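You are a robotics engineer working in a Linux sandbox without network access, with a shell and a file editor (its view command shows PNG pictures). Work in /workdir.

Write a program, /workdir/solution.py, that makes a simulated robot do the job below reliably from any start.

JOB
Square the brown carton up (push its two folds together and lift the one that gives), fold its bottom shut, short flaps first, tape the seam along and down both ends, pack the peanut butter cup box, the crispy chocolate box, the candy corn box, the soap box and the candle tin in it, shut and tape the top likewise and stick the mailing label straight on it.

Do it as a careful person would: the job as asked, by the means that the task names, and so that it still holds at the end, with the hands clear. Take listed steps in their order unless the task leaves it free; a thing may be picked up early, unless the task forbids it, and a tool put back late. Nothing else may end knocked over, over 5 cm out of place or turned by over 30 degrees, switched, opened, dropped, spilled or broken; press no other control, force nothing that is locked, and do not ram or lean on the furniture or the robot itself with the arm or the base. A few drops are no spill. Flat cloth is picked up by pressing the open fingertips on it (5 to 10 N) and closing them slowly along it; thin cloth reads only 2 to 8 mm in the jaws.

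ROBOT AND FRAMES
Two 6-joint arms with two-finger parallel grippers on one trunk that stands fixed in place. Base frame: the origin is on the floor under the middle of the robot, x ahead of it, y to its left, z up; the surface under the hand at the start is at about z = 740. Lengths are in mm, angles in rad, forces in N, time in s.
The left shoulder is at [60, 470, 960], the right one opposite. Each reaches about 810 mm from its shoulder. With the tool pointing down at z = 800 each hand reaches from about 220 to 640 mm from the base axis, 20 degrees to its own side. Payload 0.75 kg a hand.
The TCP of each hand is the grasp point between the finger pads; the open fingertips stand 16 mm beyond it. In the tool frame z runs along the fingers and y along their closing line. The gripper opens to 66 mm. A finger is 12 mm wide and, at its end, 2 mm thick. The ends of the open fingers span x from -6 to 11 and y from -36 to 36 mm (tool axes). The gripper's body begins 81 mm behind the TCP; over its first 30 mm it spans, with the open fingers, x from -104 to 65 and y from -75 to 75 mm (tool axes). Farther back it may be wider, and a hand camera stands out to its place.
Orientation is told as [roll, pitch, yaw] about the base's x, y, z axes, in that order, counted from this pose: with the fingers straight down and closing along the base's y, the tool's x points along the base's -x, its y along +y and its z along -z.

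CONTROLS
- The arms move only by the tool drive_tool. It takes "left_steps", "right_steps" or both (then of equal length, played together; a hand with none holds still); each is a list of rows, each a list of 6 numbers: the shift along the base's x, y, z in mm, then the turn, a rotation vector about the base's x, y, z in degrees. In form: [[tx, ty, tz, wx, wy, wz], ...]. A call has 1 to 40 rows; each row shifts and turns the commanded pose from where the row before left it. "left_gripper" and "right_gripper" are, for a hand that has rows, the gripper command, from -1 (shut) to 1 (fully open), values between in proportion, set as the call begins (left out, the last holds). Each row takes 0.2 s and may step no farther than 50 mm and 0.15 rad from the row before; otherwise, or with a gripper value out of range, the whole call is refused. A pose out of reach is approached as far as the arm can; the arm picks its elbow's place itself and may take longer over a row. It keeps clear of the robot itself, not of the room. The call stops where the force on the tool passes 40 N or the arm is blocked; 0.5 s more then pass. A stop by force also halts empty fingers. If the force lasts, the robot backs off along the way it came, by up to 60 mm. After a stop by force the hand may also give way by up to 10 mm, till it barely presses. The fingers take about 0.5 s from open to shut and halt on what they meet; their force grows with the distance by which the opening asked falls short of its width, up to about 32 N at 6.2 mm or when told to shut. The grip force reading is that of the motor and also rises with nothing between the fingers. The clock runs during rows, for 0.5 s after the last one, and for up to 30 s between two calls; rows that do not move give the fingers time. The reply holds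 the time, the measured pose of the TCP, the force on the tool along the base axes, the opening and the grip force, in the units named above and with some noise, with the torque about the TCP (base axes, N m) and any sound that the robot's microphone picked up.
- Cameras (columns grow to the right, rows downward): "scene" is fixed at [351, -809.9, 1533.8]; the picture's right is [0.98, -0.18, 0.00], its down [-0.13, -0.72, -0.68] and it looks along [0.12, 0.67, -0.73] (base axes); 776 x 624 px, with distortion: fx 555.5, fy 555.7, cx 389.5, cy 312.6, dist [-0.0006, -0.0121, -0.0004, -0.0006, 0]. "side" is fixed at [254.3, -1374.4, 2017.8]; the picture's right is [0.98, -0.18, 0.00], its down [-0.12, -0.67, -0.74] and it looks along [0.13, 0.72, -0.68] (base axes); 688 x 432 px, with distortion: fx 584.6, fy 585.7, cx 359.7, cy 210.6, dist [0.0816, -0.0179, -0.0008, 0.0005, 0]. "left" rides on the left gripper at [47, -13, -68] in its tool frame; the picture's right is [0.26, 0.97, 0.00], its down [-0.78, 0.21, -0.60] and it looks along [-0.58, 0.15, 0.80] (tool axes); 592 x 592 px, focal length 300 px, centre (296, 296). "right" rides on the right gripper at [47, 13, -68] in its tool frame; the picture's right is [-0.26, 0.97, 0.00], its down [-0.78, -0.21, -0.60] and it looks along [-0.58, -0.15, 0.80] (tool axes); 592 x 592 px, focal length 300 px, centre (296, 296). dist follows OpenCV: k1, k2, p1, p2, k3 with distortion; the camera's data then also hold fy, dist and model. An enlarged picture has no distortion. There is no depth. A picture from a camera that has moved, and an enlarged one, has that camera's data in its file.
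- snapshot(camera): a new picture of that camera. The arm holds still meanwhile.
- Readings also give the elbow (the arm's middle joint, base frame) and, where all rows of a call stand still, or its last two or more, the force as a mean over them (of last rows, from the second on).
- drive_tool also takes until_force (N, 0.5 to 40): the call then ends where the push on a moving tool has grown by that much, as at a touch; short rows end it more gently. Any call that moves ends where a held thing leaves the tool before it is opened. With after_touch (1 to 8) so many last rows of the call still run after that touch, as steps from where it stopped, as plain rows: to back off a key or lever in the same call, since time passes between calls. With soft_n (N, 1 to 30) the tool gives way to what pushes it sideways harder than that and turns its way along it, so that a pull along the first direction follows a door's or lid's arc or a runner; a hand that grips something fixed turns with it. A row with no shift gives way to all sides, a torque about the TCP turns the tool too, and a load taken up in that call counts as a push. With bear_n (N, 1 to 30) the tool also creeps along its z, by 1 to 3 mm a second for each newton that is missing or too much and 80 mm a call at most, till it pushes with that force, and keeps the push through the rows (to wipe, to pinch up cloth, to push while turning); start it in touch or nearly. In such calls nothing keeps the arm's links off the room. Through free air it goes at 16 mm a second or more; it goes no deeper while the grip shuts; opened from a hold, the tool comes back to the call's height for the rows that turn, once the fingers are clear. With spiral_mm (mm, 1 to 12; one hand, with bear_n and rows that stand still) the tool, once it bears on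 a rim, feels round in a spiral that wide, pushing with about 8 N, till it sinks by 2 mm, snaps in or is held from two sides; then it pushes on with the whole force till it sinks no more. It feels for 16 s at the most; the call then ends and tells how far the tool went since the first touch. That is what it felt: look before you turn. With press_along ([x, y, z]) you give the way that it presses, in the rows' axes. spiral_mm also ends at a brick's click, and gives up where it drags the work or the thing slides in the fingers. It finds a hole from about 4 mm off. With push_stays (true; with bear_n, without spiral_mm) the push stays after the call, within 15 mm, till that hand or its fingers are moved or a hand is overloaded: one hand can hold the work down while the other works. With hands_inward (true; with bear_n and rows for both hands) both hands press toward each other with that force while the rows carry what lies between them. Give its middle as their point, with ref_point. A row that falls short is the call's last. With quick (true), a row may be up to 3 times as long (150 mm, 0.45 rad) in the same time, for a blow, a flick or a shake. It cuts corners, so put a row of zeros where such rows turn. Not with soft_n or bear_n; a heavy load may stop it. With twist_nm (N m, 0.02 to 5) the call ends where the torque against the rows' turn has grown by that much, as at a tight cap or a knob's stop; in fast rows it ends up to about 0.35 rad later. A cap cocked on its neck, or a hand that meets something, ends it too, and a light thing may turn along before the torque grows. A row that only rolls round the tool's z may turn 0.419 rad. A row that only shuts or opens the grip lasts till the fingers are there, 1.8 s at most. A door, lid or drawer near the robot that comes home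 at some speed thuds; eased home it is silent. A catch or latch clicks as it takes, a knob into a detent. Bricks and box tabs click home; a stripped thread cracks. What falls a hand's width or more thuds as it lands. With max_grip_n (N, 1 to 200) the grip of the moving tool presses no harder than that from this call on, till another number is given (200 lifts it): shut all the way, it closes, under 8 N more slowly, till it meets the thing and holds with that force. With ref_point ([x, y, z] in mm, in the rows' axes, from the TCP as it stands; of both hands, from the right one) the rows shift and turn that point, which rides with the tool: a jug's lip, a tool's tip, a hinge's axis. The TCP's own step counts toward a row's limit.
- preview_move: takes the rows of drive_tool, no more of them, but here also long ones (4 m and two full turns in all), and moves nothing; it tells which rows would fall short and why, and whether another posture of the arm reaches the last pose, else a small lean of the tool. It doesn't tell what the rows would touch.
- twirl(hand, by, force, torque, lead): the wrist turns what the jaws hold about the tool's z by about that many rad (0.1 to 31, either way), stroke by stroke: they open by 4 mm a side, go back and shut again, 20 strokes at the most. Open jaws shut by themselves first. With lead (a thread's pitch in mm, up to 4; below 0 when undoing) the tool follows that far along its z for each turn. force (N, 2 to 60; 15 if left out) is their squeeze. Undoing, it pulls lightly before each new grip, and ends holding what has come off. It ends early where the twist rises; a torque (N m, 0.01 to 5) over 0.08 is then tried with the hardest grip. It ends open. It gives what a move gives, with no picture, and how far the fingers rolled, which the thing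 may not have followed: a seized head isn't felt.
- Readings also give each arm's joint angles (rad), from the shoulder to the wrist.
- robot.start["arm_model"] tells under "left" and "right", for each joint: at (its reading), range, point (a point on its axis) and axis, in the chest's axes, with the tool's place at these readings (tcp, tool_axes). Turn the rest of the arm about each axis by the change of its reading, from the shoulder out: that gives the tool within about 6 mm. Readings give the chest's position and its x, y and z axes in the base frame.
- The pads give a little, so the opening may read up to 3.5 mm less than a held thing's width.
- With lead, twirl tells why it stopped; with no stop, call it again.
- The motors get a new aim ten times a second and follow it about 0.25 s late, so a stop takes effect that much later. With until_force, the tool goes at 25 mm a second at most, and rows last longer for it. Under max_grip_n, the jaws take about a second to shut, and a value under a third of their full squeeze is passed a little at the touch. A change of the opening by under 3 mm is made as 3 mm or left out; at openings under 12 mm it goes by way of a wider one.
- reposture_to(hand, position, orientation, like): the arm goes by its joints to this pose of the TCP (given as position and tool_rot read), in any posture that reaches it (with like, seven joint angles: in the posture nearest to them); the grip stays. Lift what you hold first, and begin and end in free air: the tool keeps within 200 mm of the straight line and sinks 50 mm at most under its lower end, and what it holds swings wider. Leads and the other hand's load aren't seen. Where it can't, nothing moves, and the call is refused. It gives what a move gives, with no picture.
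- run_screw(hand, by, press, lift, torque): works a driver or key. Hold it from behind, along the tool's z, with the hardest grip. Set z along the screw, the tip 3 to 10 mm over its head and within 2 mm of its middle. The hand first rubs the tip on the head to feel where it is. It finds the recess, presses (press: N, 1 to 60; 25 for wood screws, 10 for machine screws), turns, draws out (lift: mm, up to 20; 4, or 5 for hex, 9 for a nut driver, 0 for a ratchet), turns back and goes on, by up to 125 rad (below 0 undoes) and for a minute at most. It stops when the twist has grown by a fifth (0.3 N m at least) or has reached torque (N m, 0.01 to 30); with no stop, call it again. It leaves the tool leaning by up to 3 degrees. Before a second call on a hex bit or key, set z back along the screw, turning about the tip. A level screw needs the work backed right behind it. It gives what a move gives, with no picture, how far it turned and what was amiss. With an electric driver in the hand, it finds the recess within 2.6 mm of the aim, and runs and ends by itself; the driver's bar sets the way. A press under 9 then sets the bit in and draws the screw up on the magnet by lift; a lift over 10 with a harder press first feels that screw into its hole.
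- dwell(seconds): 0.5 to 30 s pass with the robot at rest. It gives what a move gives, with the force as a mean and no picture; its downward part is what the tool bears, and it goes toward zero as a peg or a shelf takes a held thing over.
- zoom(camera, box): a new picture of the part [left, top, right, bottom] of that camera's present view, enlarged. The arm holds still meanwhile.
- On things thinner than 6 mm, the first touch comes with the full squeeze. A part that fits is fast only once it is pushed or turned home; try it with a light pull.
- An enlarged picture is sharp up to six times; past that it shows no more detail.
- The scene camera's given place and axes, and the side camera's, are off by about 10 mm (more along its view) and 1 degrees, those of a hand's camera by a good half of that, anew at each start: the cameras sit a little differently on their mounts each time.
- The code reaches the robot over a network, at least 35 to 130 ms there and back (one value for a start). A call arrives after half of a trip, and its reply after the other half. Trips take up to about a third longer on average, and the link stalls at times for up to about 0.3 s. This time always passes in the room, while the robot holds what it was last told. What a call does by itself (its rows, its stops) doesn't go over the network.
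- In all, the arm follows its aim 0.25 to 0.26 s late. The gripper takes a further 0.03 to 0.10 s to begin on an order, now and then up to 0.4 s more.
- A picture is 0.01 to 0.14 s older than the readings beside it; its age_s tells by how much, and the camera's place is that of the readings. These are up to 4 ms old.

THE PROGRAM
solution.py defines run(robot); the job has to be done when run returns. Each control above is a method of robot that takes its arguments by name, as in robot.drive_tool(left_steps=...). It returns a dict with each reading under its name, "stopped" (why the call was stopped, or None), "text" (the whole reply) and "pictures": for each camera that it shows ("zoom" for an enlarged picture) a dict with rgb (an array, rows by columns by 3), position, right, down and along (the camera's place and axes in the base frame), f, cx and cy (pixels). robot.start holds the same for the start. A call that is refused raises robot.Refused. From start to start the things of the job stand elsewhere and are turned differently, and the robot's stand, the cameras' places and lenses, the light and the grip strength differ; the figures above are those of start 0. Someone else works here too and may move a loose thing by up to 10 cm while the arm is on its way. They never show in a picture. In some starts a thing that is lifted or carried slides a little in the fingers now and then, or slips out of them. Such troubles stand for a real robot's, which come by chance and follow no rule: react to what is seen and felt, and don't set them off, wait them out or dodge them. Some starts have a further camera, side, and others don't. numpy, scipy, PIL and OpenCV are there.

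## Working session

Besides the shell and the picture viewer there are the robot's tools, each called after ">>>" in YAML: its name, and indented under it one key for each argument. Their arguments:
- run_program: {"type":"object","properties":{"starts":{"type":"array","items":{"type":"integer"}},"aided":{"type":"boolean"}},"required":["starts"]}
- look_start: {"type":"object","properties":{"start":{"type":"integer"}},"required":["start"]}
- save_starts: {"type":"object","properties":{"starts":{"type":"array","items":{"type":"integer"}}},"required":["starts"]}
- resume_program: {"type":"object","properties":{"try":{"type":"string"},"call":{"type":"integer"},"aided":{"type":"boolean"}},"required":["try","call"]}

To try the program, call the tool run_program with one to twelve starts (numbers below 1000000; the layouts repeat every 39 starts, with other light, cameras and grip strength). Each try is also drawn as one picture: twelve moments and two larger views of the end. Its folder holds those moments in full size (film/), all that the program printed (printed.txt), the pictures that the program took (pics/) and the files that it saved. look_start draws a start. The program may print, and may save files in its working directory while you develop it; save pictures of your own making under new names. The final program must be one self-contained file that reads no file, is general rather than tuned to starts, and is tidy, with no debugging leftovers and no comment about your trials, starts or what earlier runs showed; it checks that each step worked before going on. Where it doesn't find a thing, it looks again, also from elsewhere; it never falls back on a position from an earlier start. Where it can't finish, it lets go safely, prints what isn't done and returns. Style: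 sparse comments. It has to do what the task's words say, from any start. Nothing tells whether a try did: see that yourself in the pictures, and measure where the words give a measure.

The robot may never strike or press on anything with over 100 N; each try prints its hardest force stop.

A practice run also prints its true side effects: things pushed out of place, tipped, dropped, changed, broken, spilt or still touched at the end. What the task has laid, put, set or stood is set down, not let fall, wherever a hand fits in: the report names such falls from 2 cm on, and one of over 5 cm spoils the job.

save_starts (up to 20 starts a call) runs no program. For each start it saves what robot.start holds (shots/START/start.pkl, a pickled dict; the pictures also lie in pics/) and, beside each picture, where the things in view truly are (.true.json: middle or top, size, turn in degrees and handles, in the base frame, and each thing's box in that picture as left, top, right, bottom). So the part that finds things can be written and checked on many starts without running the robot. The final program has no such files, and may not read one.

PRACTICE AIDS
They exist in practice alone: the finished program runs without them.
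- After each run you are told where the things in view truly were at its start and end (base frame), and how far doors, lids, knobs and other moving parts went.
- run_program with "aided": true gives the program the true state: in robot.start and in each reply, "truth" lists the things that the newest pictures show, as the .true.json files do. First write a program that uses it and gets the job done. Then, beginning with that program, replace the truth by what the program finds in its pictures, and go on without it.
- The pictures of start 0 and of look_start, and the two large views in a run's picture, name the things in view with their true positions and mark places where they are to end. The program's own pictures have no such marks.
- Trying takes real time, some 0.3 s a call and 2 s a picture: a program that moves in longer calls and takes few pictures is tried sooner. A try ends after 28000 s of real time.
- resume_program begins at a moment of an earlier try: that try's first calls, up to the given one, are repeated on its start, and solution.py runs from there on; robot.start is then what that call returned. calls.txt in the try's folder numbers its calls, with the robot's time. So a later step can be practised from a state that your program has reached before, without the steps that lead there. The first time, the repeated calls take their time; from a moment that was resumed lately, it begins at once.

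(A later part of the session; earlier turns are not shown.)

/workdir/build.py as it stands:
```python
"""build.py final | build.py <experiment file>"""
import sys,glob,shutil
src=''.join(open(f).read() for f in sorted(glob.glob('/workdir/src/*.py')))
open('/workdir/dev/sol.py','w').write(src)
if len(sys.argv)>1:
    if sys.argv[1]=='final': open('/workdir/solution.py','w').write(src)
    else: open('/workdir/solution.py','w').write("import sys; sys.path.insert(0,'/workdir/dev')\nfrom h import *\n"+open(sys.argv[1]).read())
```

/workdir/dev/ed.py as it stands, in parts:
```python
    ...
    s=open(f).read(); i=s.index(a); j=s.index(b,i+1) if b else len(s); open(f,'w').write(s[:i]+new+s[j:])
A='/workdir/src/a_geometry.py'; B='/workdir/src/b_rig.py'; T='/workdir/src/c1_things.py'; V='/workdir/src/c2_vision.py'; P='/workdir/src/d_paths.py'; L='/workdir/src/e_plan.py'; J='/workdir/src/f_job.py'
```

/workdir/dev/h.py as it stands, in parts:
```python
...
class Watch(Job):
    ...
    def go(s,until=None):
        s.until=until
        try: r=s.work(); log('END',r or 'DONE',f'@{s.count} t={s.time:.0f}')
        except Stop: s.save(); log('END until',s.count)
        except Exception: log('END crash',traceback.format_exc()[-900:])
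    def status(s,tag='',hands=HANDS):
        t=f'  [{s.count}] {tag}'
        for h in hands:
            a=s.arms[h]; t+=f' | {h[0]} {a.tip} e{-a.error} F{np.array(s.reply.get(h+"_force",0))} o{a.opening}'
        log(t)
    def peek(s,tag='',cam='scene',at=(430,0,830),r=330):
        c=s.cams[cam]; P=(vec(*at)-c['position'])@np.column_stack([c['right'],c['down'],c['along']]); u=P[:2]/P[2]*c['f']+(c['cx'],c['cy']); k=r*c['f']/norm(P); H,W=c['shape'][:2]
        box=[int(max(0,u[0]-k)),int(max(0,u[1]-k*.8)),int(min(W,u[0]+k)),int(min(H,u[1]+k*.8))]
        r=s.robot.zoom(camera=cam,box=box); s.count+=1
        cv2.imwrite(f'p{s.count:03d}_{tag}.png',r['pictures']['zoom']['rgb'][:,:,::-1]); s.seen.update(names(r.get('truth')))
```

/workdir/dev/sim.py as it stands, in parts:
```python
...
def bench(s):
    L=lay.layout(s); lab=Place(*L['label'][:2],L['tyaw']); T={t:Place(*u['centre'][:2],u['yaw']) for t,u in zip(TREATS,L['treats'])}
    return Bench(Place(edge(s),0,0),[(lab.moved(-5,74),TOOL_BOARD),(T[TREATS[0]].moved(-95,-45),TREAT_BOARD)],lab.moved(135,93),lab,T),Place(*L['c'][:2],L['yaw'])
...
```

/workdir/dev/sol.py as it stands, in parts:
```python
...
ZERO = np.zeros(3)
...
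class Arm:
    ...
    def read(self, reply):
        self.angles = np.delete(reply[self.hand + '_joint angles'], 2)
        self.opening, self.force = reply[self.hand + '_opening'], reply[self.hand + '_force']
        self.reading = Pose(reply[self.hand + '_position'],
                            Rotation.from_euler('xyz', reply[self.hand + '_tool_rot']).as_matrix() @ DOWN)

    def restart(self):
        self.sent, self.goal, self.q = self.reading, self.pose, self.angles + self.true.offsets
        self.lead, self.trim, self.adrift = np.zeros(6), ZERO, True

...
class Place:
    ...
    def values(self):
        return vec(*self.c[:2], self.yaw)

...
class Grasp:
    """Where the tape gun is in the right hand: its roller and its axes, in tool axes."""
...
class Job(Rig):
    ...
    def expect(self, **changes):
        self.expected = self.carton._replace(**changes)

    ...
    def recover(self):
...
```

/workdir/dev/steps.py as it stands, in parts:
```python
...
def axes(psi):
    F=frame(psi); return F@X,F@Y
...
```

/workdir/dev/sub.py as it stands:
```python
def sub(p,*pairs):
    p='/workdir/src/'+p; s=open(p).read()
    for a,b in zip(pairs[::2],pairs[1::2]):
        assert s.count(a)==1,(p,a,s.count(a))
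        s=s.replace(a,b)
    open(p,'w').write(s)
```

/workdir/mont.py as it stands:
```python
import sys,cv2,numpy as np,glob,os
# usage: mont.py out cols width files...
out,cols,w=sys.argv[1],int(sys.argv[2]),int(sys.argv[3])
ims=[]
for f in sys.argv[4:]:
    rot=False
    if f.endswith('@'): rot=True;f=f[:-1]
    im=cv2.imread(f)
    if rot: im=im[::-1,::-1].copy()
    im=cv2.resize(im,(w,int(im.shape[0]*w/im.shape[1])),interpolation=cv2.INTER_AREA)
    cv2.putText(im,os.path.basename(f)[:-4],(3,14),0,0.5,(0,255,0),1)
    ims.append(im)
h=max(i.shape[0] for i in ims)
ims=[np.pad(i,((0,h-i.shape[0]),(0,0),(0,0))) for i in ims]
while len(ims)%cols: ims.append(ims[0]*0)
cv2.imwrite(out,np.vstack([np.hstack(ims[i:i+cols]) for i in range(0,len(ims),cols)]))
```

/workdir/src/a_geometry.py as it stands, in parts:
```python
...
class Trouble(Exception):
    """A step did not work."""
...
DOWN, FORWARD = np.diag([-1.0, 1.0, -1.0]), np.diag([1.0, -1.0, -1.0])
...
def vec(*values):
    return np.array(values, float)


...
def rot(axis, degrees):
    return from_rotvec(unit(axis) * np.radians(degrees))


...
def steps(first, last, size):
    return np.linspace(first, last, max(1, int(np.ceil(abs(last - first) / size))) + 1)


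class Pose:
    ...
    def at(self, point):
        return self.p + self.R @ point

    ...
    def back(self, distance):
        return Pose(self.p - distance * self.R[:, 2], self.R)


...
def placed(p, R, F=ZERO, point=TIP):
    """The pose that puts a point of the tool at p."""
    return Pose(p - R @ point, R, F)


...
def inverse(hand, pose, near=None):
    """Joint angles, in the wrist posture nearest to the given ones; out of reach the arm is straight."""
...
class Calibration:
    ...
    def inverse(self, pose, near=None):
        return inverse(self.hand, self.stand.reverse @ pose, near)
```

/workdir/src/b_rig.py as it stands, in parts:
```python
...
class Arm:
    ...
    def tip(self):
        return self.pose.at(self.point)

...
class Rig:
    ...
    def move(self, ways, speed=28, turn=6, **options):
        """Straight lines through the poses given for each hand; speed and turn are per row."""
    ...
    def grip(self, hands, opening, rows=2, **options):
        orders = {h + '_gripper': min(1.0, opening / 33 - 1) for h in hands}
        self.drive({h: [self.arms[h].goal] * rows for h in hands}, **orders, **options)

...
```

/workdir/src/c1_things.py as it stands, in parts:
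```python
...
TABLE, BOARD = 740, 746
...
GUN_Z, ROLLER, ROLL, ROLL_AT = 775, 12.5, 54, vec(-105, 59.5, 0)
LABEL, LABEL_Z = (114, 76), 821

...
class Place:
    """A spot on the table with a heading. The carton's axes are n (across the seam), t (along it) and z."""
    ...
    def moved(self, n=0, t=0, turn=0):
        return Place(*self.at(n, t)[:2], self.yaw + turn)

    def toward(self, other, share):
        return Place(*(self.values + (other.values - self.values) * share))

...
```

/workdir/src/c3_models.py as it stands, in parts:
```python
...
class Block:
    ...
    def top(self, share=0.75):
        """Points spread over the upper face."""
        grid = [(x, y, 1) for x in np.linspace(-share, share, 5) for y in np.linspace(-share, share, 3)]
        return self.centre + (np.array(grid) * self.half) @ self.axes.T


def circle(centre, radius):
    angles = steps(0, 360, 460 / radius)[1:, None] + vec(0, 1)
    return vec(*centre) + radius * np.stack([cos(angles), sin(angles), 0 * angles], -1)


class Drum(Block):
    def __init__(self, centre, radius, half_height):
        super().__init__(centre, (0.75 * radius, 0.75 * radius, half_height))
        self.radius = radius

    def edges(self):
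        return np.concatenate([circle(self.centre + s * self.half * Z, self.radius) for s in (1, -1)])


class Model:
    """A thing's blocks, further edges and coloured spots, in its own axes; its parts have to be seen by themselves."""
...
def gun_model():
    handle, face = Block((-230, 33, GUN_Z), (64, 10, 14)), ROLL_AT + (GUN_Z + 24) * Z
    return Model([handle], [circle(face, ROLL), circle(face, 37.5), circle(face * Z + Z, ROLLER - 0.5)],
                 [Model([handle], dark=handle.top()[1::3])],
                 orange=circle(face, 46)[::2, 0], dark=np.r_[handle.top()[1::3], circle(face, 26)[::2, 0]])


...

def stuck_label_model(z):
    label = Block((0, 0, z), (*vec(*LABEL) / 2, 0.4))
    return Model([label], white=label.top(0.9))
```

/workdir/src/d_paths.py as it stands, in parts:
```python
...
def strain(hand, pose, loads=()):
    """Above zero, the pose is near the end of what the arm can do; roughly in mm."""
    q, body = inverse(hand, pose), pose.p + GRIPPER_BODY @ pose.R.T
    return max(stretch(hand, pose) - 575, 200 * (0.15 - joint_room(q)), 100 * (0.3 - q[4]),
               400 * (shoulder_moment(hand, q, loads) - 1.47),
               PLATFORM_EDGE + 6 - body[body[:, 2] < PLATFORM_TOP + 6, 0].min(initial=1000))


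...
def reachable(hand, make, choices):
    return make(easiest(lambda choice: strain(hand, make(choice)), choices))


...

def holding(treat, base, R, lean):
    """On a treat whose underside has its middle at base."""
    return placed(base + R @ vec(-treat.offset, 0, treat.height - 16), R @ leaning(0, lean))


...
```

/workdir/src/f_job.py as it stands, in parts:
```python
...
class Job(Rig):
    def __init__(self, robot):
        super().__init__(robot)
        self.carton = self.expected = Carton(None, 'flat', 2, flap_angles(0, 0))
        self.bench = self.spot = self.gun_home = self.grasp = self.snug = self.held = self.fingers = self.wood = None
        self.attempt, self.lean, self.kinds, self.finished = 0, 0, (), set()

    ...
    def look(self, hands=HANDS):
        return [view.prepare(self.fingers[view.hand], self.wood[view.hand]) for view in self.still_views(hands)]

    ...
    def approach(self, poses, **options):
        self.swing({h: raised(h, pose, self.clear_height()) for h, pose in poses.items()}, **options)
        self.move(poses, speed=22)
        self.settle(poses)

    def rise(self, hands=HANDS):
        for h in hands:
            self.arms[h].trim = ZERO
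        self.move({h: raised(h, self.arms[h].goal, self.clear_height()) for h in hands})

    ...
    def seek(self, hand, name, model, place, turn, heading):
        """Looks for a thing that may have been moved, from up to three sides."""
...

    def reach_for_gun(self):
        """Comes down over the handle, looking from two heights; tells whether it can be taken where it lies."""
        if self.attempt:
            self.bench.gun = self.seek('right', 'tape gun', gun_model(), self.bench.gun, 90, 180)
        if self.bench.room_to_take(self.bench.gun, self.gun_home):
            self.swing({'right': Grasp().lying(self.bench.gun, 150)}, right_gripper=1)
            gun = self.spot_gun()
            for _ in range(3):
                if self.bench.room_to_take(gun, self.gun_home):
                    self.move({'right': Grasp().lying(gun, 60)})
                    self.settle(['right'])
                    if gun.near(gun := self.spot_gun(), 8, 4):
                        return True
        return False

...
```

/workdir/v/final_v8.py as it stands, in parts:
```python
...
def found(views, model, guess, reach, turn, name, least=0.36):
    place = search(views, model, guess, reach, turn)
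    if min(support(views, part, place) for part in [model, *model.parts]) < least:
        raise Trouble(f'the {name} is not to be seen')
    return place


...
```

```bash
cd /workdir
cat > dev/_e.py <<'E'
from sub import sub
sub('c1_things.py', """LABEL, LABEL_Z""", """GUN_PITCH = 27
GUN_STANDING = placed((TABLE + ROLL) * Z, rot(Y, GUN_PITCH) @ rot(X, -90), point=ROLL_AT)
LABEL, LABEL_Z""")
sub('c3_models.py', """    def __init__(self, centre, radius, half_height):
        super().__init__(centre, (0.75 * radius, 0.75 * radius, half_height))
""", """    def __init__(self, centre, radius, half_height, axes=np.eye(3)):
        super().__init__(centre, (0.75 * radius, 0.75 * radius, half_height), axes)
""", """        return np.concatenate([circle(self.centre + s * self.half * Z, self.radius) for s in (1, -1)])
""", """        return self.centre + np.concatenate([circle(s * self.half * Z, self.radius) for s in (1, -1)]) @ self.axes.T
""", """def stuck_label_model(z):""", """def standing_gun_model():
    R = GUN_STANDING.R
    roll = Drum(GUN_STANDING.at(ROLL_AT), ROLL, 24, R)
    handle = Block(GUN_STANDING.at((-230, 33, 0)), (64, 14, 10), rot(Y, GUN_PITCH))
    tape = roll.centre + circle(12 * Z, ROLL)[:, 0] @ R.T
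    return Model([roll, handle], parts=[Model([handle], dark=handle.top()[1::3])],
                 orange=tape[tape[:, 2] > TABLE + 1.4 * ROLL], dark=handle.top()[1::3])


def stuck_label_model(z):""")
sub('d_paths.py', """def holding(treat, base, R, lean):""", '''def on_raised_handle(gun, above=0, cant=0):
    """From above on a gun that stands on its roll; cant tips it over the roll's rim."""
    rim, tipped = vec(0, -24, TABLE), rot(X, cant)
    return gun.tip(rim + tipped @ (GUN_STANDING.at((-188, 33, 0)) - 18 * Z - rim) + above * Z, tipped @ DOWN)


def holding(treat, base, R, lean):''')
sub('f_job.py', '''    def reach_for_gun(self):
        """Comes down over the handle, looking from two heights; tells whether it can be taken where it lies."""
        if self.attempt:
            self.bench.gun = self.seek('right', 'tape gun', gun_model(), self.bench.gun, 90, 180)
''', '''    def seek_gun(self):
        guess = self.bench.gun
        try:
            self.bench.gun = self.seek('right', 'tape gun', gun_model(), guess, 90, 180)
        except Trouble:
            self.lay_gun_down(self.seek('right', 'tape gun', standing_gun_model(), guess.moved(-105), 90, 180))

    def lay_gun_down(self, gun):
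        """Takes a gun that has come to stand on its roll back to its place, and tips it onto its side there."""
        right, home = self.arms['right'], self.gun_home.moved(*ROLL_AT[:2], -GUN_PITCH).moved(0, ROLL + 24)
        self.approach({'right': on_raised_handle(gun, 70)}, right_gripper=1)
        gun = found(self.look(['right']), standing_gun_model(), gun, 40, 15, 'tape gun')
        self.move({'right': [on_raised_handle(gun, 70), on_raised_handle(gun)]}, speed=8)
        self.grip(['right'], 0, 5, max_grip_n=200)
        if not 20 < right.opening < 35:
            raise Trouble('the handle of the tape gun is not in the hand')
        way = [on_raised_handle(gun.toward(home, share), 40) for share in (0, 0.5, 1)]
        self.move({'right': way + [on_raised_handle(home, 10, cant) for cant in steps(0, 50, 10)]}, speed=8, turn=3)
        self.bench.gun = self.gun_home
        self.grip(['right'], 66, 4)
        self.move({'right': right.goal.back(70)}, speed=6)
        self.rise(['right'])

    def reach_for_gun(self):
        """Comes down over the handle, looking from two heights; tells whether it can be taken where it lies."""
        if self.attempt:
            self.seek_gun()
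''')
E
./py dev/_e.py; grep -n "def placed" -A4 src/a_geometry.py; grep -n "def tip" -A5 src/c1_things.py; grep -n "def approach" -A14 src/f_job.py; grep -n "def rise" -A8 src/f_job.py; grep -n "def restart" -A10 src/b_rig.py
cat > exp/g1.py <<'E'
def run(robot):
    Watch(robot).go()
E
python3 build.py exp/g1.py && cat > dev/_t.py <<'E'
from h import *
m=standing_gun_model(); print(len(m.edges), m.top, m.radius, {k:len(v) for k,v in m.spots.items()}, GUN_STANDING.at((-141,50,0)))
g=Place(575,-150,-52); home=Place(605,-378,0).moved(*ROLL_AT[:2],-GUN_PITCH).moved(0,ROLL+24)
for p in [on_raised_handle(g,70),on_raised_handle(g),on_raised_handle(home,40)]+[on_raised_handle(home,10,c) for c in (0,25,50)]+[on_raised_handle(home,10,50).back(70)]:
    print(p.p, strain('right',p), inverse('right',p))
E
./py dev/_t.py
```

```text
101:def placed(p, R, F=ZERO, point=TIP):
102-    """The pose that puts a point of the tool at p."""
103-    return Pose(p - R @ point, R, F)
104-
105-
55:    def tip(self, p, R, F=ZERO, point=TIP):
56-        return placed(self.at(*p), self.R @ R, self.R @ F, point)
57-
58-    def corners(self, half):
59-        return self.world(vec([1, 1, 0], [-1, 1, 0], [-1, -1, 0], [1, -1, 0]) * vec(*half, 0))
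60-
37:    def approach(self, poses, **options):
38-        self.swing({h: raised(h, pose, self.clear_height()) for h, pose in poses.items()}, **options)
39-        self.move(poses, speed=22)
40-        self.settle(poses)
41-
42-    def rise(self, hands=HANDS):
43-        for h in hands:
44-            self.arms[h].trim = ZERO
45-        self.move({h: raised(h, self.arms[h].goal, self.clear_height()) for h in hands})
46-
47-    def withdraw(self, hand):
48-        free = Pose(self.arms[hand].goal.p + 12 * Z, self.arms[hand].goal.R)
49-        self.move({hand: [free, free.back(50)]}, speed=15)
50-        self.swing({hand: raised(hand, station(hand, 0), self.clear_height())})
51-
42:    def rise(self, hands=HANDS):
43-        for h in hands:
44-            self.arms[h].trim = ZERO
45-        self.move({h: raised(h, self.arms[h].goal, self.clear_height()) for h in hands})
46-
47-    def withdraw(self, hand):
48-        free = Pose(self.arms[hand].goal.p + 12 * Z, self.arms[hand].goal.R)
49-        self.move({hand: [free, free.back(50)]}, speed=15)
50-        self.swing({hand: raised(hand, station(hand, 0), self.clear_height())})
21:    def restart(self):
22-        self.sent, self.goal, self.q = self.reading, self.pose, self.angles + self.true.offsets
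23-        self.lead, self.trim, self.adrift = np.zeros(6), ZERO, True
24-
25-    def recalibrate(self, true):
26-        self.q, self.true = self.q + true.offsets - self.true.offsets, true
27-        self.goal = true.forward(self.q)
28-
29-    @property
30-    def pose(self):
31-        return self.true.forward(self.angles + self.true.offsets)
178 [-53.5   0.  912.3] 84.15679632511723 {'orange': 15, 'dark': 5} [-27.8  -0.  818.8]
[ 539.3 -104.4  923.3] 49.60065680402022 [0.7 1.1 0.3 0.  1.8 1.6]
[ 539.3 -104.4  853.3] 35.053257239317645 [0.7 1.2 0.3 0.  1.7 1.6]
[ 483.8 -222.7  893.3] -66.5419177990949 [0.5 0.5 1.3 0.  1.3 1. ]
[ 483.8 -222.7  863.3] -73.56999661641714 [0.5 0.6 1.4 0.  1.2 1. ]
[ 461.  -267.4  862.8] -34.78829692475827 [0.3 0.3 1.9 0.5 0.6 0.4]
[ 440.5 -307.7  841.2] -40.948163075148784 [ 0.1  0.3  2.3  1.6  0.7 -0.8]
[ 416.2 -355.5  886.2] -51.476181091970204 [-0.1  0.1  2.3  1.3  0.8 -0.7]
```

```bash
cd /workdir && grep -n "def reachable" -A6 src/*.py | cut -d- -f3-; grep -n "def easiest" -A8 src/*.py | cut -d- -f3-; cat > dev/_e.py <<'E'
from sub import sub
sub('d_paths.py', '''def on_raised_handle(gun, above=0, cant=0):
    """From above on a gun that stands on its roll; cant tips it over the roll's rim."""
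    rim, tipped = vec(0, -24, TABLE), rot(X, cant)
    return gun.tip(rim + tipped @ (GUN_STANDING.at((-188, 33, 0)) - 18 * Z - rim) + above * Z, tipped @ DOWN)
''', '''def on_raised_handle(gun, above=0, tipped=0):
    """From above on a gun that stands on its roll, or is tipped over the roll's rim."""
    rim = vec(0, -24, TABLE)
    handle = rim + rot(X, tipped) @ (GUN_STANDING.at((-188, 33, 0)) - rim) + above * Z
    return reachable('right', lambda cant: gun.tip(handle, rot(X, tipped + cant) @ DOWN, point=ZERO), range(0, 30, 4))
''')
sub('f_job.py', "[on_raised_handle(home, 10, cant) for cant in steps(0, 50, 10)]}, speed=8, turn=3)", "[on_raised_handle(home, 10, angle) for angle in steps(0, 55, 11)]}, speed=8, turn=3)")
E
./py dev/_e.py; python3 build.py exp/g1.py; sed -i 's/Place(575,-150,-52)/Place(565,-139,-52)/; s/(0,25,50)/(0,25,55)/; s/10,50/10,55/; s/print(p.p,/print(p.p, p.R[:,2],/' dev/_t.py; ./py dev/_t.py
```

```text
src/d_paths.py:39:def reachable(hand, make, choices):
    return make(easiest(lambda choice: strain(hand, make(choice)), choices))


def both(make, values):
    return by_hand(lambda h: [make(h, value) for value in values])

src/d_paths.py:29:def easiest(cost, choices):
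    """The first choice that costs nothing, else the cheapest."""
    costs = []
    for choice in choices:
        costs.append(cost(choice))
        if costs[-1] <= 0:
            return choice
    return choices[int(np.argmin(costs))]

178 [-53.5   0.  912.3] 84.15679632511723 {'orange': 15, 'dark': 5} [-27.8  -0.  818.8]
[526.9 -90.2 925.3] [ 0.2  0.2 -1. ] -6.0233270816136155 [ 0.7  0.7  0.9 -0.   1.2  1.6]
[526.9 -90.2 855.3] [ 0.2  0.1 -1. ] -7.398112928385444 [ 0.7  0.9  0.9 -0.   1.2  1.6]
[ 480.2 -220.9  895.3] [ 0.  0. -1.] -68.08771097993946 [0.5 0.5 1.4 0.  1.3 1. ]
[ 480.2 -220.9  865.3] [ 0.  0. -1.] -75.25757064524231 [0.5 0.6 1.4 0.  1.2 1. ]
[ 457.1 -266.3  864.6] [ 0.2  0.4 -0.9] -34.55426692384728 [0.3 0.3 1.9 0.5 0.6 0.4]
[ 432.7 -314.2  835.8] [ 0.4  0.7 -0.6] -50.891694784593724 [ 0.   0.4  2.3  1.7  0.8 -1. ]
[ 406.7 -365.2  875.9] [ 0.4  0.7 -0.6] -59.86481247491591 [-0.2  0.2  2.4  1.5  0.9 -0.9]
```

>>> run_program:
  starts: [263]

```text
start 263: the program ran to its end; ended at 1146 s after 615 calls; force stops 0; side effects: none; picture: runs/144_start263/film.png
truly, at the start (base frame, mm): brown carton middle [439.0, 75.0, 742.0], turned -90.0 degrees; peanut butter cup box middle [608.0, 418.0, 760.0], turned 15.0 degrees; brown carton inside top [394.0, 75.0, 828.0], turned -90.0 degrees; crispy chocolate box middle [632.0, 328.0, 759.0], turned 17.0 degrees; candy corn box middle [477.0, 382.0, 761.0], turned 12.0 degrees; soap box middle [507.0, 293.0, 761.0], turned 15.0 degrees; candle tin middle [407.0, 305.0, 764.0], turned -75.0 degrees; mailing label middle [464.0, -469.0, 821.0], turned -90.0 degrees; brown carton back bottom flap middle [345.0, -95.0, 752.0], turned to 0.0 degrees (shut 90.0, open 0.0);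 brown carton back wall middle [439.0, -95.0, 752.0], turned to 178.0 degrees (shut 90.0, open 0.0); brown carton front bottom flap middle [345.0, 75.0, 742.0], turned to 0.0 degrees (shut 90.0, open 0.0); brown carton left bottom flap middle [349.0, 110.0, 749.0], turned to 0.0 degrees (shut 90.0, open 0.0); brown carton back top flap middle [533.0, -95.0, 752.0], turned to 0.0 degrees (shut 90.0, open 0.0); brown carton left wall middle [439.0, 110.0, 749.0], turned to 2.0 degrees (shut 90.0, open 0.0); treat board middle [528.0, 349.0, 743.0], turned -75.0 degrees; brown carton front top flap middle [533.0, 75.0, 742.0], turned to 0.0 degrees (shut 90.0, open 0.0)
truly, at the end (base frame, mm): brown carton middle [441.0, 58.0, 792.0], turned -31.0 degrees; brown carton inside top [396.0, -17.0, 748.0], turned -31.0 degrees; crispy chocolate box middle [389.0, 35.0, 760.0], turned -31.0 degrees; candy corn box middle [392.0, 36.0, 788.0], turned -33.0 degrees; candle tin middle [388.0, -47.0, 791.0], turned -75.0 degrees; mailing label middle [381.0, -53.0, 845.0], turned 58.0 degrees; brown carton left top flap middle [332.0, 23.0, 839.0], turned to 89.8 degrees (shut 90.0, open 0.0); brown carton back top flap middle [378.0, -57.0, 843.0], turned to 90.1 degrees (shut 90.0, open 0.0); brown carton front top flap middle [419.0, 21.0, 843.0], turned to 90.1 degrees (shut 90.0, open 0.0); brown carton back wall middle [356.0, -94.0, 792.0], turned to 91.8 degrees (shut 90.0, open 0.0); brown carton right top flap middle [466.0, -59.0, 837.0], turned to 93.3 degrees (shut 90.0, open 0.0); brown carton left wall middle [294.0, 44.0, 792.0], turned to 88.2 degrees (shut 90.0, open 0.0); brown carton right wall middle [503.0, -80.0, 792.0], turned to 88.2 degrees (shut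 90.0, open 0.0); brown carton left bottom flap middle [332.0, 23.0, 745.0], turned to 89.7 degrees (shut 90.0, open 0.0); brown carton back bottom flap middle [378.0, -57.0, 742.0], turned to 90.0 degrees (shut 90.0, open 0.0); brown carton front bottom flap middle [419.0, 21.0, 742.0], turned to 90.0 degrees (shut 90.0, open 0.0)
truly, parts that move: brown carton back bottom flap turns from 90 (shut) to 0 (open) degrees: 0 at the start, 0 to 90.4 on the way, 90 at the end; brown carton back wall turns from 90 (shut) to 0 (open) degrees: 178 at the start, 45 to 178 on the way, 91.8 at the end; brown carton front bottom flap turns from 90 (shut) to 0 (open) degrees: 0 at the start, 0 to 90.4 on the way, 90 at the end; brown carton left bottom flap turns from 90 (shut) to 0 (open) degrees: 0 at the start, -1 to 154.7 on the way, 89.7 at the end; brown carton back top flap turns from 90 (shut) to 0 (open) degrees: 0 at the start, -1.3 to 90.3 on the way, 90.1 at the end; brown carton left wall turns from 90 (shut) to 0 (open) degrees: 2 at the start, 2 to 135 on the way, 88.2 at the end; brown carton front top flap turns from 90 (shut) to 0 (open) degrees: 0 at the start, 0 to 90.3 on the way, 90.1 at the end; brown carton right wall turns from 90 (shut) to 0 (open) degrees: 2 at the start, 2 to 92.5 on the way, 88.2 at the end
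The label is 0.7 degrees off straight.
```

```bash
cd /workdir; sed -n 476,495p runs/143_start263/calls.txt | tr '\n' ';'; ./lg 144_start263 | grep -A12 -- "-- tape the top"; ls runs/144_start263/st | sort -n | tr '\n' ' '; sed -n 1,21p src/b_rig.py; sed -n 52,74p src/f_job.py
```

```text
476 896.7 s drive_tool;477 898.1 s drive_tool;478 901.1 s drive_tool;479 902.2 s dwell;480 902.3 s snapshot;481 902.4 s snapshot;482 911.7 s drive_tool;483 912.8 s dwell;484 912.9 s snapshot;485 914.5 s drive_tool;486 915.6 s dwell;487 915.7 s snapshot;488 916.9 s drive_tool;489 918.3 s drive_tool;490 919.5 s drive_tool;491 921.3 s drive_tool;492 925.1 s drive_tool;493 931.3 s drive_tool;494 932.1 s drive_tool;495 933.3 s drive_tool;-- tape the top @482 t=884
  [492] upri [397.5 -19.8  58.8] d[2.4 0.4] 0 sl92  s0.55
  grasp 1.5 [1.5 0.  2. ]
  [559] upri [397.5 -19.4  58.3] d[0.3 0.2] -0 sl92 lL90 lR72 s0.41
  bare 0
  heard 516:r 517:r 518:r 521:r 522:r 523:r 526:rr 527:rr 528:rr 529:r 530:rr 539:r 541:r 542:r 543:SrS
-- lay the label on it @563 t=1056
  hold [-2.9  0.5  0. ] [-0.   0.  -0.5]
-- press the label down @598 t=1121
  PRINT The label is 0.7 degrees off straight.
END DONE @615 t=1146
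0 35 92 107 117 130 244 268 281 312 361 393 425 452 462 482 563 598 

# ---------------------------------------------------------------- motion

class Arm:
    """Turns true poses into commands, allowing for the joints' offsets, softness and friction."""

    def __init__(self, hand, reply):
        self.hand = hand
        self.true = Calibration(hand)
        self.point, self.loads = TIP, []
        self.read(reply)
        self.restart()

    def read(self, reply):
        self.angles = np.delete(reply[self.hand + '_joint angles'], 2)
        self.opening, self.force = reply[self.hand + '_opening'], reply[self.hand + '_force']
        self.reading = Pose(reply[self.hand + '_position'],
                            Rotation.from_euler('xyz', reply[self.hand + '_tool_rot']).as_matrix() @ DOWN)

    def restart(self):
    def expect(self, **changes):
        self.expected = self.carton._replace(**changes)

    def expect_flaps(self, kind, left, right):
        self.expect(angles={**self.carton.angles, (kind, 'left'): left, (kind, 'right'): right})
        self.kinds = (kind,)

    def inspect(self):
        """Both hands go to where they see the carton, and it is found anew."""
        self.rise()
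        views, top = [], max(HEIGHT[self.carton.shape], HEIGHT[self.expected.shape])
        for turn in (0, 22, -18):
            self.swing(by_hand(lambda h: lookout(h, self.expected.place, top, turn)), left_gripper=1, right_gripper=1)
            for h, arm in self.arms.items():
                if arm.adrift or arm.skew > 1.8:
                    self.reposture(h, arm.goal)
            views += self.look()
            carton = carton_in(views, self.expected, self.carton, self.kinds)
            if carton:
                self.carton, self.expected, self.kinds = carton, carton, ()
                return views
        raise Trouble('the carton is not to be seen')
```

```bash
cd /workdir && cat > exp/g2.py <<'E'
class W(Watch):
    verbose=False
    def tape(s):
        s.attempt+=1; Watch.tape(s)
    def lay_gun_down(s,g):
        log('  LAY',g); s.peek('before',at=(520,-200,800),r=300)
        try: Watch.lay_gun_down(s,g)
        finally: s.peek('after',at=(520,-250,800),r=300)
    def grip(s,*a,**k):
        if 'lay_gun_down' in [x.name for x in traceback.extract_stack()]:
            s.peek('grip',at=(520,-200,800),r=300); Watch.grip(s,*a,**k); s.status('grip',['right']); s.peek('gripped',at=(520,-200,800),r=300)
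        else: Watch.grip(s,*a,**k)
def run(robot):
    w=W(robot,'144_start263',482); w.count=493
    for a in w.arms.values(): a.read(robot.start); a.restart()
    w.grasp=Grasp(4); w.expect(place=Place(385,-5,60)); w.carton=w.expected
    w.recover(); w.go()
E
python3 build.py exp/g2.py
```

```text
(no output)
```

>>> resume_program:
  try: "143_start263"
  call: 493

```text
start 263: the program ran to its end; ended at 1260 s after 173 calls; force stops 0; side effects: none; picture: runs/145_start263/film.png
truly, at the start (base frame, mm): brown carton middle [439.0, 75.0, 742.0], turned -90.0 degrees; peanut butter cup box middle [608.0, 418.0, 760.0], turned 15.0 degrees; brown carton inside top [394.0, 75.0, 828.0], turned -90.0 degrees; crispy chocolate box middle [632.0, 328.0, 759.0], turned 17.0 degrees; candy corn box middle [477.0, 382.0, 761.0], turned 12.0 degrees; soap box middle [507.0, 293.0, 761.0], turned 15.0 degrees; candle tin middle [407.0, 305.0, 764.0], turned -75.0 degrees; mailing label middle [464.0, -469.0, 821.0], turned -90.0 degrees; brown carton back bottom flap middle [345.0, -95.0, 752.0], turned to 0.0 degrees (shut 90.0, open 0.0); brown carton back wall middle [439.0, -95.0, 752.0], turned to 178.0 degrees (shut 90.0, open 0.0); brown carton front bottom flap middle [345.0, 75.0, 742.0], turned to 0.0 degrees (shut 90.0, open 0.0); brown carton left bottom flap middle [349.0, 110.0, 749.0], turned to 0.0 degrees (shut 90.0, open 0.0); brown carton back top flap middle [533.0, -95.0, 752.0], turned to 0.0 degrees (shut 90.0, open 0.0); brown carton left wall middle [439.0, 110.0, 749.0], turned to 2.0 degrees (shut 90.0, open 0.0); treat board middle [528.0, 349.0, 743.0], turned -75.0 degrees; brown carton front top flap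 middle [533.0, 75.0, 742.0], turned to 0.0 degrees (shut 90.0, open 0.0)
truly, at the end (base frame, mm): brown carton middle [389.0, 90.0, 792.0], turned -24.0 degrees; crispy chocolate box middle [337.0, 60.0, 760.0], turned -26.0 degrees; candy corn box middle [333.0, 62.0, 788.0], turned -24.0 degrees; candle tin middle [349.0, -22.0, 791.0], turned -73.0 degrees; mailing label middle [344.0, -29.0, 845.0], turned 66.0 degrees; brown carton back top flap middle [341.0, -31.0, 843.0], turned to 90.2 degrees (shut 90.0, open 0.0); brown carton front top flap middle [371.0, 51.0, 843.0], turned to 90.2 degrees (shut 90.0, open 0.0); brown carton left top flap middle [285.0, 43.0, 839.0], turned to 89.9 degrees (shut 90.0, open 0.0); brown carton back wall middle [323.0, -71.0, 792.0], turned to 92.2 degrees (shut 90.0, open 0.0); brown carton right top flap middle [427.0, -24.0, 838.0], turned to 92.0 degrees (shut 90.0, open 0.0); brown carton left wall middle [245.0, 60.0, 792.0], turned to 87.8 degrees (shut 90.0, open 0.0); brown carton right wall middle [467.0, -41.0, 792.0], turned to 87.8 degrees (shut 90.0, open 0.0); brown carton left bottom flap middle [285.0, 43.0, 745.0], turned to 89.7 degrees (shut 90.0, open 0.0); brown carton back bottom flap middle [341.0, -31.0, 742.0], turned to 90.0 degrees (shut 90.0, open 0.0); brown carton front bottom flap middle [371.0, 51.0, 742.0], turned to 90.0 degrees (shut 90.0, open 0.0); black tape gun middle [462.0, -329.0, 775.0], turned -1.0 degrees
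truly, parts that move: brown carton back bottom flap turns from 90 (shut) to 0 (open) degrees: 0 at the start, 0 to 90.5 on the way, 90 at the end; brown carton back wall turns from 90 (shut) to 0 (open) degrees: 178 at the start, 45 to 178 on the way, 92.2 at the end; brown carton front bottom flap turns from 90 (shut) to 0 (open) degrees: 0 at the start, 0 to 90.5 on the way, 90 at the end; brown carton left bottom flap turns from 90 (shut) to 0 (open) degrees: 0 at the start, -1.3 to 155.2 on the way, 89.7 at the end; brown carton back top flap turns from 90 (shut) to 0 (open) degrees: 0 at the start, -1.6 to 90.3 on the way, 90.2 at the end; brown carton left wall turns from 90 (shut) to 0 (open) degrees: 2 at the start, 2 to 135 on the way, 87.8 at the end; brown carton front top flap turns from 90 (shut) to 0 (open) degrees: 0 at the start, 0 to 90.3 on the way, 90.2 at the end; brown carton left top flap turns from 90 (shut) to 0 (open) degrees: 0 at the start, 0 to 101.8 on the way, 89.9 at the end
The label is 0.3 degrees off straight.
```

```bash
cd /workdir; ./lg 145_start263 | cut -c1-200 | head -50; python3 mont.py v/a.png 3 480 $(ls runs/145_start263/p[0-9]*.png | head -6)
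```

```text
  [506] upri [395.  -14.7  61.1] d[ -3.4 -13.5] 1 sl92  s0.51
-- tape the top @506 t=945
  [517] upri [355.5   7.7  65.2] d[ 0.3 -8.5] 1 sl92  s0.53
  [529] tape gun moved[ 69.9 114.2] -55 s0.51 
  LAY (564.5, -144.2) turned -55.1
  [540] grip | r [528.4 -82.7 842.3] e[1.2 2.3 2.6] F[-6.1 -4.1 -0.1] o33.7
  [545] grip | r [ 427.5 -305.2  829.2] e[ 0.6 -1.5  2.6] F[ 1.2 -0.1  0.6] o65.6
  [553] tape gun moved[-3.2  5.9] -5 s0.88 
  grasp 0.0 [1. 0. 0.]
  [617] upri [355.3   7.6  65.4] d[-0.2  0.1] 0 sl92 lL93 lR72 s0.37
  bare 0
  heard 572:r 573:r 574:r 577:r 578:r 579:r 582:rr 583:r 584:r 585:r 586:r 587:r 588:rr 597:r 599:r 600:r 601:SrSrS
-- lay the label on it @621 t=1173
  hold [-2.   1.5  0. ] [-0.  0.  0.]
-- press the label down @649 t=1233
  PRINT The label is 0.3 degrees off straight.
END DONE @666 t=1260
```

View /workdir/v/a.png

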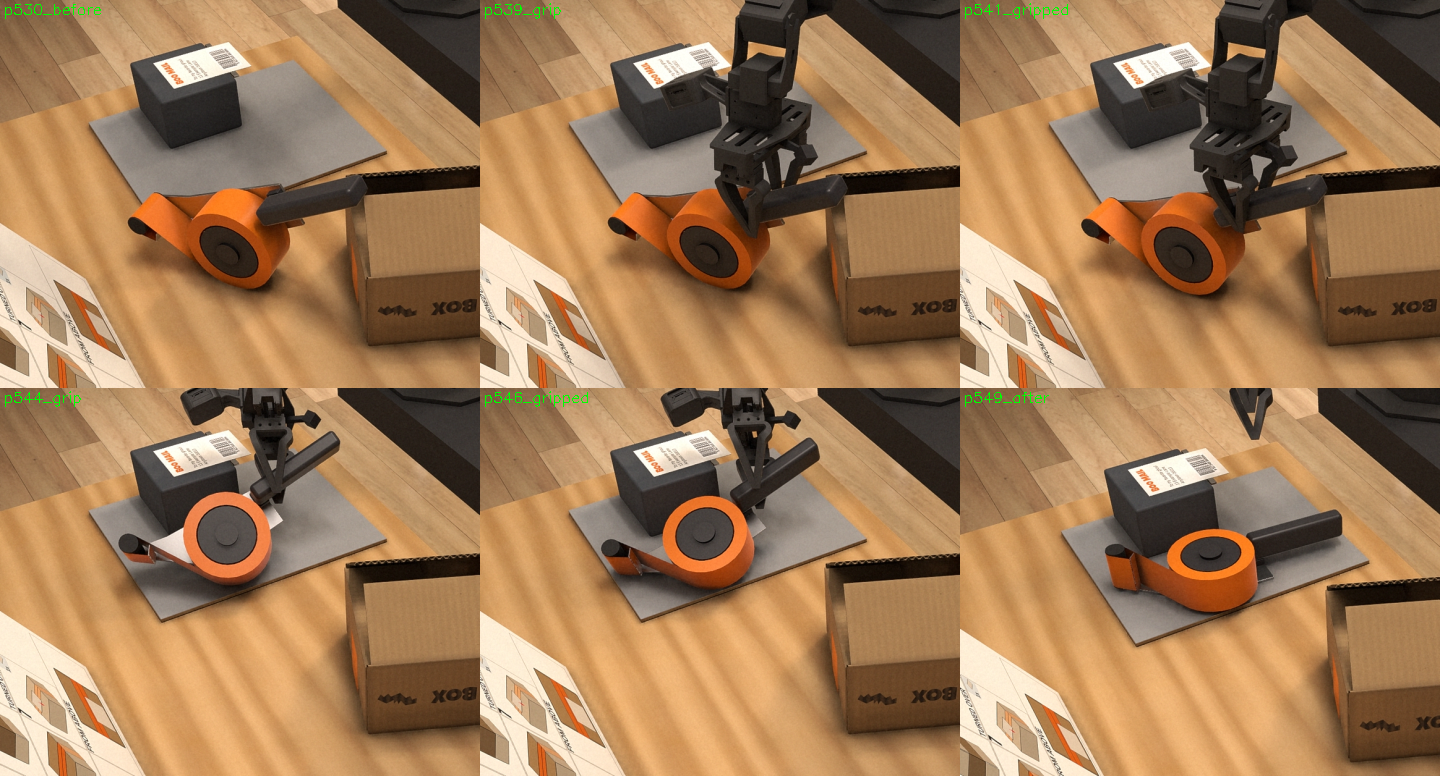

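```bash
cd /workdir && sed -i 's/if not 20 < right.opening < 35:/if not 20 < right.opening < 40:/' src/f_job.py && python3 build.py final && cp solution.py v/final_v9.py && cp -r src src_bak_1445 && awk 'length>120' solution.py | wc -l && python3 -c "import solution" && diff v/final_v8.py solution.py | grep -c '^[<>]' && grep -n "open(\|pickle\|sys.path\|truth" solution.py
```

```text
0
49
```

>>> run_program:
  starts: [259,260,265,266,267,268,269,271,272,312,313,314]

```text
start 259: the program ran to its end; ended at 1104 s after 586 calls; force stops 0; side effects: none; picture: runs/146_start259/film.png
truly, at the start (base frame, mm): brown carton middle [391.0, 37.0, 742.0], turned -76.0 degrees; peanut butter cup box middle [445.0, 409.0, 760.0], turned 145.0 degrees; brown carton inside top [347.0, 27.0, 829.0], turned -76.0 degrees; crispy chocolate box middle [499.0, 485.0, 759.0], turned 147.0 degrees; candy corn box middle [556.0, 331.0, 761.0], turned 142.0 degrees; soap box middle [605.0, 410.0, 761.0], turned 145.0 degrees; candle tin middle [660.0, 326.0, 764.0], turned 55.0 degrees; mailing label middle [444.0, -474.0, 821.0], turned -93.0 degrees; brown carton front bottom flap middle [299.0, 15.0, 742.0], turned to 0.0 degrees (shut 90.0, open 0.0); brown carton left bottom flap middle [295.0, 50.0, 749.0], turned to 0.0 degrees (shut 90.0, open 0.0); treat board middle [549.0, 391.0, 743.0], turned 55.0 degrees; brown carton back bottom flap middle [339.0, -150.0, 752.0], turned to -0.1 degrees (shut 90.0, open 0.0); brown carton left wall middle [382.0, 71.0, 749.0], turned to 2.0 degrees (shut 90.0, open 0.0); brown carton back wall middle [430.0, -128.0, 752.0], turned to 178.0 degrees (shut 90.0, open 0.0); brown carton right bottom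 flap middle [351.0, -183.0, 745.0], turned to 0.4 degrees (shut 90.0, open 0.0); brown carton right wall middle [438.0, -162.0, 745.0], turned to 2.0 degrees (shut 90.0, open 0.0)
truly, at the end (base frame, mm): brown carton middle [435.0, 59.0, 792.0], turned -31.0 degrees; peanut butter cup box middle [350.0, -39.0, 761.0], turned 152.0 degrees; brown carton inside top [391.0, -16.0, 748.0], turned -31.0 degrees; crispy chocolate box middle [376.0, 35.0, 760.0], turned 150.0 degrees; candy corn box middle [378.0, 37.0, 788.0], turned 149.0 degrees; soap box middle [324.0, -11.0, 792.0], turned 148.0 degrees; candle tin middle [382.0, -47.0, 791.0], turned 14.0 degrees; mailing label middle [379.0, -54.0, 845.0], turned 58.0 degrees; brown carton left top flap middle [327.0, 24.0, 839.0], turned to 89.9 degrees (shut 90.0, open 0.0); brown carton back top flap middle [374.0, -56.0, 843.0], turned to 90.2 degrees (shut 90.0, open 0.0); brown carton front top flap middle [413.0, 22.0, 843.0], turned to 90.1 degrees (shut 90.0, open 0.0); brown carton back wall middle [352.0, -94.0, 792.0], turned to 92.2 degrees (shut 90.0, open 0.0); brown carton right top flap middle [461.0, -59.0, 837.0], turned to 93.4 degrees (shut 90.0, open 0.0); brown carton left wall middle [289.0, 45.0, 792.0], turned to 87.8 degrees (shut 90.0, open 0.0); brown carton right wall middle [499.0, -79.0, 792.0], turned to 87.8 degrees (shut 90.0, open 0.0); brown carton left bottom flap middle [327.0, 24.0, 745.0], turned to 89.7 degrees (shut 90.0, open 0.0)
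truly, parts that move: brown carton front bottom flap turns from 90 (shut) to 0 (open) degrees: 0 at the start, 0 to 90.5 on the way, 90 at the end; brown carton left bottom flap turns from 90 (shut) to 0 (open) degrees: 0 at the start, -0.4 to 155.8 on the way, 89.7 at the end; brown carton back bottom flap turns from 90 (shut) to 0 (open) degrees: -0.1 at the start, -0.3 to 90.4 on the way, 90 at the end; brown carton left wall turns from 90 (shut) to 0 (open) degrees: 2 at the start, 2 to 135 on the way, 87.8 at the end; brown carton back wall turns from 90 (shut) to 0 (open) degrees: 178 at the start, 45 to 178 on the way, 92.2 at the end; brown carton right bottom flap turns from 90 (shut) to 0 (open) degrees: 0.4 at the start, 0.2 to 152.9 on the way, 89.7 at the end; brown carton right wall turns from 90 (shut) to 0 (open) degrees: 2 at the start, 2 to 135 on the way, 87.8 at the end; brown carton left top flap turns from 90 (shut) to 0 (open) degrees: 0 at the start, -0.3 to 103.3 on the way, 89.9 at the end
The label is 1.6 degrees off straight.
The job is done.

start 260: the program ran to its end; ended at 1154 s after 573 calls; force stops 0; side effects: none; picture: runs/146_start260/film.png
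truly, at the start (base frame, mm): brown carton middle [435.0, 164.0, 742.0], turned -85.0 degrees; peanut butter cup box middle [408.0, 413.0, 760.0], turned -156.0 degrees; brown carton inside top [391.0, 161.0, 828.0], turned -85.0 degrees; crispy chocolate box middle [371.0, 498.0, 759.0], turned -154.0 degrees; candy corn box middle [532.0, 468.0, 761.0], turned -159.0 degrees; soap box middle [489.0, 551.0, 761.0], turned -156.0 degrees; candle tin middle [590.0, 554.0, 764.0], turned 114.0 degrees; mailing label middle [407.0, -358.0, 821.0], turned -94.0 degrees; brown carton back bottom flap middle [357.0, -13.0, 752.0], turned to 0.0 degrees (shut 90.0, open 0.0); brown carton front bottom flap middle [342.0, 156.0, 742.0], turned to 0.0 degrees (shut 90.0, open 0.0); brown carton back wall middle [450.0, -5.0, 752.0], turned to 178.0 degrees (shut 90.0, open 0.0); brown carton left bottom flap middle [343.0, 192.0, 749.0], turned to 0.0 degrees (shut 90.0, open 0.0); brown carton left wall middle [432.0, 199.0, 749.0], turned to 2.0 degrees (shut 90.0, open 0.0); brown carton back top flap middle [544.0, 3.0, 752.0], turned to 0.0 degrees (shut 90.0, open 0.0); black tape gun middle [412.0, -216.0, 775.0], turned -4.0 degrees; brown carton front top flap middle [529.0, 173.0, 742.0], turned to 0.0 degrees (shut 90.0, open 0.0)
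truly, at the end (base frame, mm): brown carton middle [374.0, 100.0, 792.0], turned -24.0 degrees; peanut butter cup box middle [301.0, -1.0, 761.0], turned 158.0 degrees; brown carton inside top [338.0, 21.0, 748.0], turned -24.0 degrees; crispy chocolate box middle [319.0, 71.0, 760.0], turned 157.0 degrees; candy corn box middle [315.0, 72.0, 788.0], turned 158.0 degrees; soap box middle [270.0, 12.0, 792.0], turned 156.0 degrees; candle tin middle [332.0, -11.0, 791.0], turned 82.0 degrees; mailing label middle [327.0, -18.0, 845.0], turned 66.0 degrees; brown carton back top flap middle [326.0, -21.0, 843.0], turned to 90.2 degrees (shut 90.0, open 0.0); brown carton front top flap middle [356.0, 61.0, 843.0], turned to 90.2 degrees (shut 90.0, open 0.0); brown carton left top flap middle [270.0, 54.0, 839.0], turned to 89.9 degrees (shut 90.0, open 0.0); brown carton back wall middle [309.0, -61.0, 792.0], turned to 92.2 degrees (shut 90.0, open 0.0); brown carton right top flap middle [412.0, -14.0, 838.0], turned to 91.8 degrees (shut 90.0, open 0.0); brown carton left wall middle [230.0, 70.0, 792.0], turned to 87.8 degrees (shut 90.0, open 0.0); black tape gun middle [416.0, -221.0, 775.0], turned -4.0 degrees; brown carton right wall middle [452.0, -30.0, 792.0], turned to 87.8 degrees (shut 90.0, open 0.0)
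truly, parts that move: brown carton back bottom flap turns from 90 (shut) to 0 (open) degrees: 0 at the start, 0 to 90.4 on the way, 90 at the end; brown carton front bottom flap turns from 90 (shut) to 0 (open) degrees: 0 at the start, 0 to 90.4 on the way, 90 at the end; brown carton back wall turns from 90 (shut) to 0 (open) degrees: 178 at the start, 45 to 178 on the way, 92.2 at the end; brown carton left bottom flap turns from 90 (shut) to 0 (open) degrees: 0 at the start, -0.2 to 152.9 on the way, 89.7 at the end; brown carton left wall turns from 90 (shut) to 0 (open) degrees: 2 at the start, 2 to 135 on the way, 87.8 at the end; brown carton back top flap turns from 90 (shut) to 0 (open) degrees: 0 at the start, -1.2 to 90.3 on the way, 90.2 at the end; brown carton front top flap turns from 90 (shut) to 0 (open) degrees: 0 at the start, -0.3 to 90.3 on the way, 90.2 at the end; brown carton left top flap turns from 90 (shut) to 0 (open) degrees: 0 at the start, -0.2 to 97.1 on the way, 89.9 at the end
The label is 0.0 degrees off straight.
The job is done.

start 265: the program ran to its end; ended at 1076 s after 569 calls; force stops 0; side effects: none; picture: runs/146_start265/film.png
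truly, at the start (base frame, mm): brown carton middle [441.0, 113.0, 742.0], turned -96.0 degrees; peanut butter cup box middle [463.0, 361.0, 760.0], turned 174.0 degrees; brown carton inside top [397.0, 118.0, 828.0], turned -96.0 degrees; crispy chocolate box middle [474.0, 454.0, 759.0], turned 176.0 degrees; candy corn box middle [598.0, 346.0, 761.0], turned 171.0 degrees; soap box middle [603.0, 439.0, 761.0], turned 174.0 degrees; candle tin middle [691.0, 391.0, 764.0], turned 84.0 degrees; mailing label middle [458.0, -446.0, 821.0], turned -88.0 degrees; brown carton back bottom flap middle [331.0, -46.0, 752.0], turned to 0.0 degrees (shut 90.0, open 0.0); brown carton back wall middle [425.0, -56.0, 752.0], turned to 178.0 degrees (shut 90.0, open 0.0); brown carton front bottom flap middle [348.0, 123.0, 742.0], turned to 0.0 degrees (shut 90.0, open 0.0); brown carton back top flap middle [518.0, -65.0, 752.0], turned to 0.0 degrees (shut 90.0, open 0.0); brown carton left bottom flap middle [355.0, 157.0, 749.0], turned to 0.0 degrees (shut 90.0, open 0.0); brown carton left wall middle [445.0, 148.0, 749.0], turned to 2.0 degrees (shut 90.0, open 0.0); brown carton front top flap middle [535.0, 104.0, 742.0], turned to 0.0 degrees (shut 90.0, open 0.0); treat board middle [563.0, 395.0, 743.0], turned 84.0 degrees
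truly, at the end (base frame, mm): brown carton middle [435.0, 59.0, 792.0], turned -31.0 degrees; peanut butter cup box middle [348.0, -32.0, 761.0], turned 151.0 degrees; brown carton inside top [390.0, -15.0, 748.0], turned -31.0 degrees; crispy chocolate box middle [378.0, 37.0, 760.0], turned 151.0 degrees; candy corn box middle [376.0, 37.0, 788.0], turned 149.0 degrees; soap box middle [326.0, -12.0, 791.0], turned 149.0 degrees; candle tin middle [385.0, -49.0, 790.0], turned 35.0 degrees; mailing label middle [380.0, -54.0, 845.0], turned 59.0 degrees; brown carton left top flap middle [327.0, 25.0, 839.0], turned to 89.9 degrees (shut 90.0, open 0.0); brown carton back top flap middle [373.0, -56.0, 843.0], turned to 90.2 degrees (shut 90.0, open 0.0); brown carton front top flap middle [413.0, 22.0, 843.0], turned to 90.2 degrees (shut 90.0, open 0.0); brown carton back wall middle [350.0, -93.0, 792.0], turned to 92.2 degrees (shut 90.0, open 0.0); brown carton right top flap middle [459.0, -59.0, 835.0], turned to 94.9 degrees (shut 90.0, open 0.0); brown carton left wall middle [289.0, 46.0, 792.0], turned to 87.8 degrees (shut 90.0, open 0.0); brown carton right wall middle [497.0, -81.0, 792.0], turned to 87.8 degrees (shut 90.0, open 0.0); black tape gun middle [451.0, -309.0, 775.0], turned 2.0 degrees
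truly, parts that move: brown carton back bottom flap turns from 90 (shut) to 0 (open) degrees: 0 at the start, 0 to 90.5 on the way, 90 at the end; brown carton back wall turns from 90 (shut) to 0 (open) degrees: 178 at the start, 45 to 178 on the way, 92.2 at the end; brown carton front bottom flap turns from 90 (shut) to 0 (open) degrees: 0 at the start, 0 to 90.5 on the way, 90 at the end; brown carton back top flap turns from 90 (shut) to 0 (open) degrees: 0 at the start, -1 to 90.3 on the way, 90.2 at the end; brown carton left bottom flap turns from 90 (shut) to 0 (open) degrees: 0 at the start, -0.3 to 156.1 on the way, 89.7 at the end; brown carton left wall turns from 90 (shut) to 0 (open) degrees: 2 at the start, 2 to 135 on the way, 87.8 at the end; brown carton front top flap turns from 90 (shut) to 0 (open) degrees: 0 at the start, 0 to 90.3 on the way, 90.2 at the end; brown carton left top flap turns from 90 (shut) to 0 (open) degrees: 0 at the start, -0.5 to 103.3 on the way, 89.9 at the end
The label is 0.3 degrees off straight.
The job is done.

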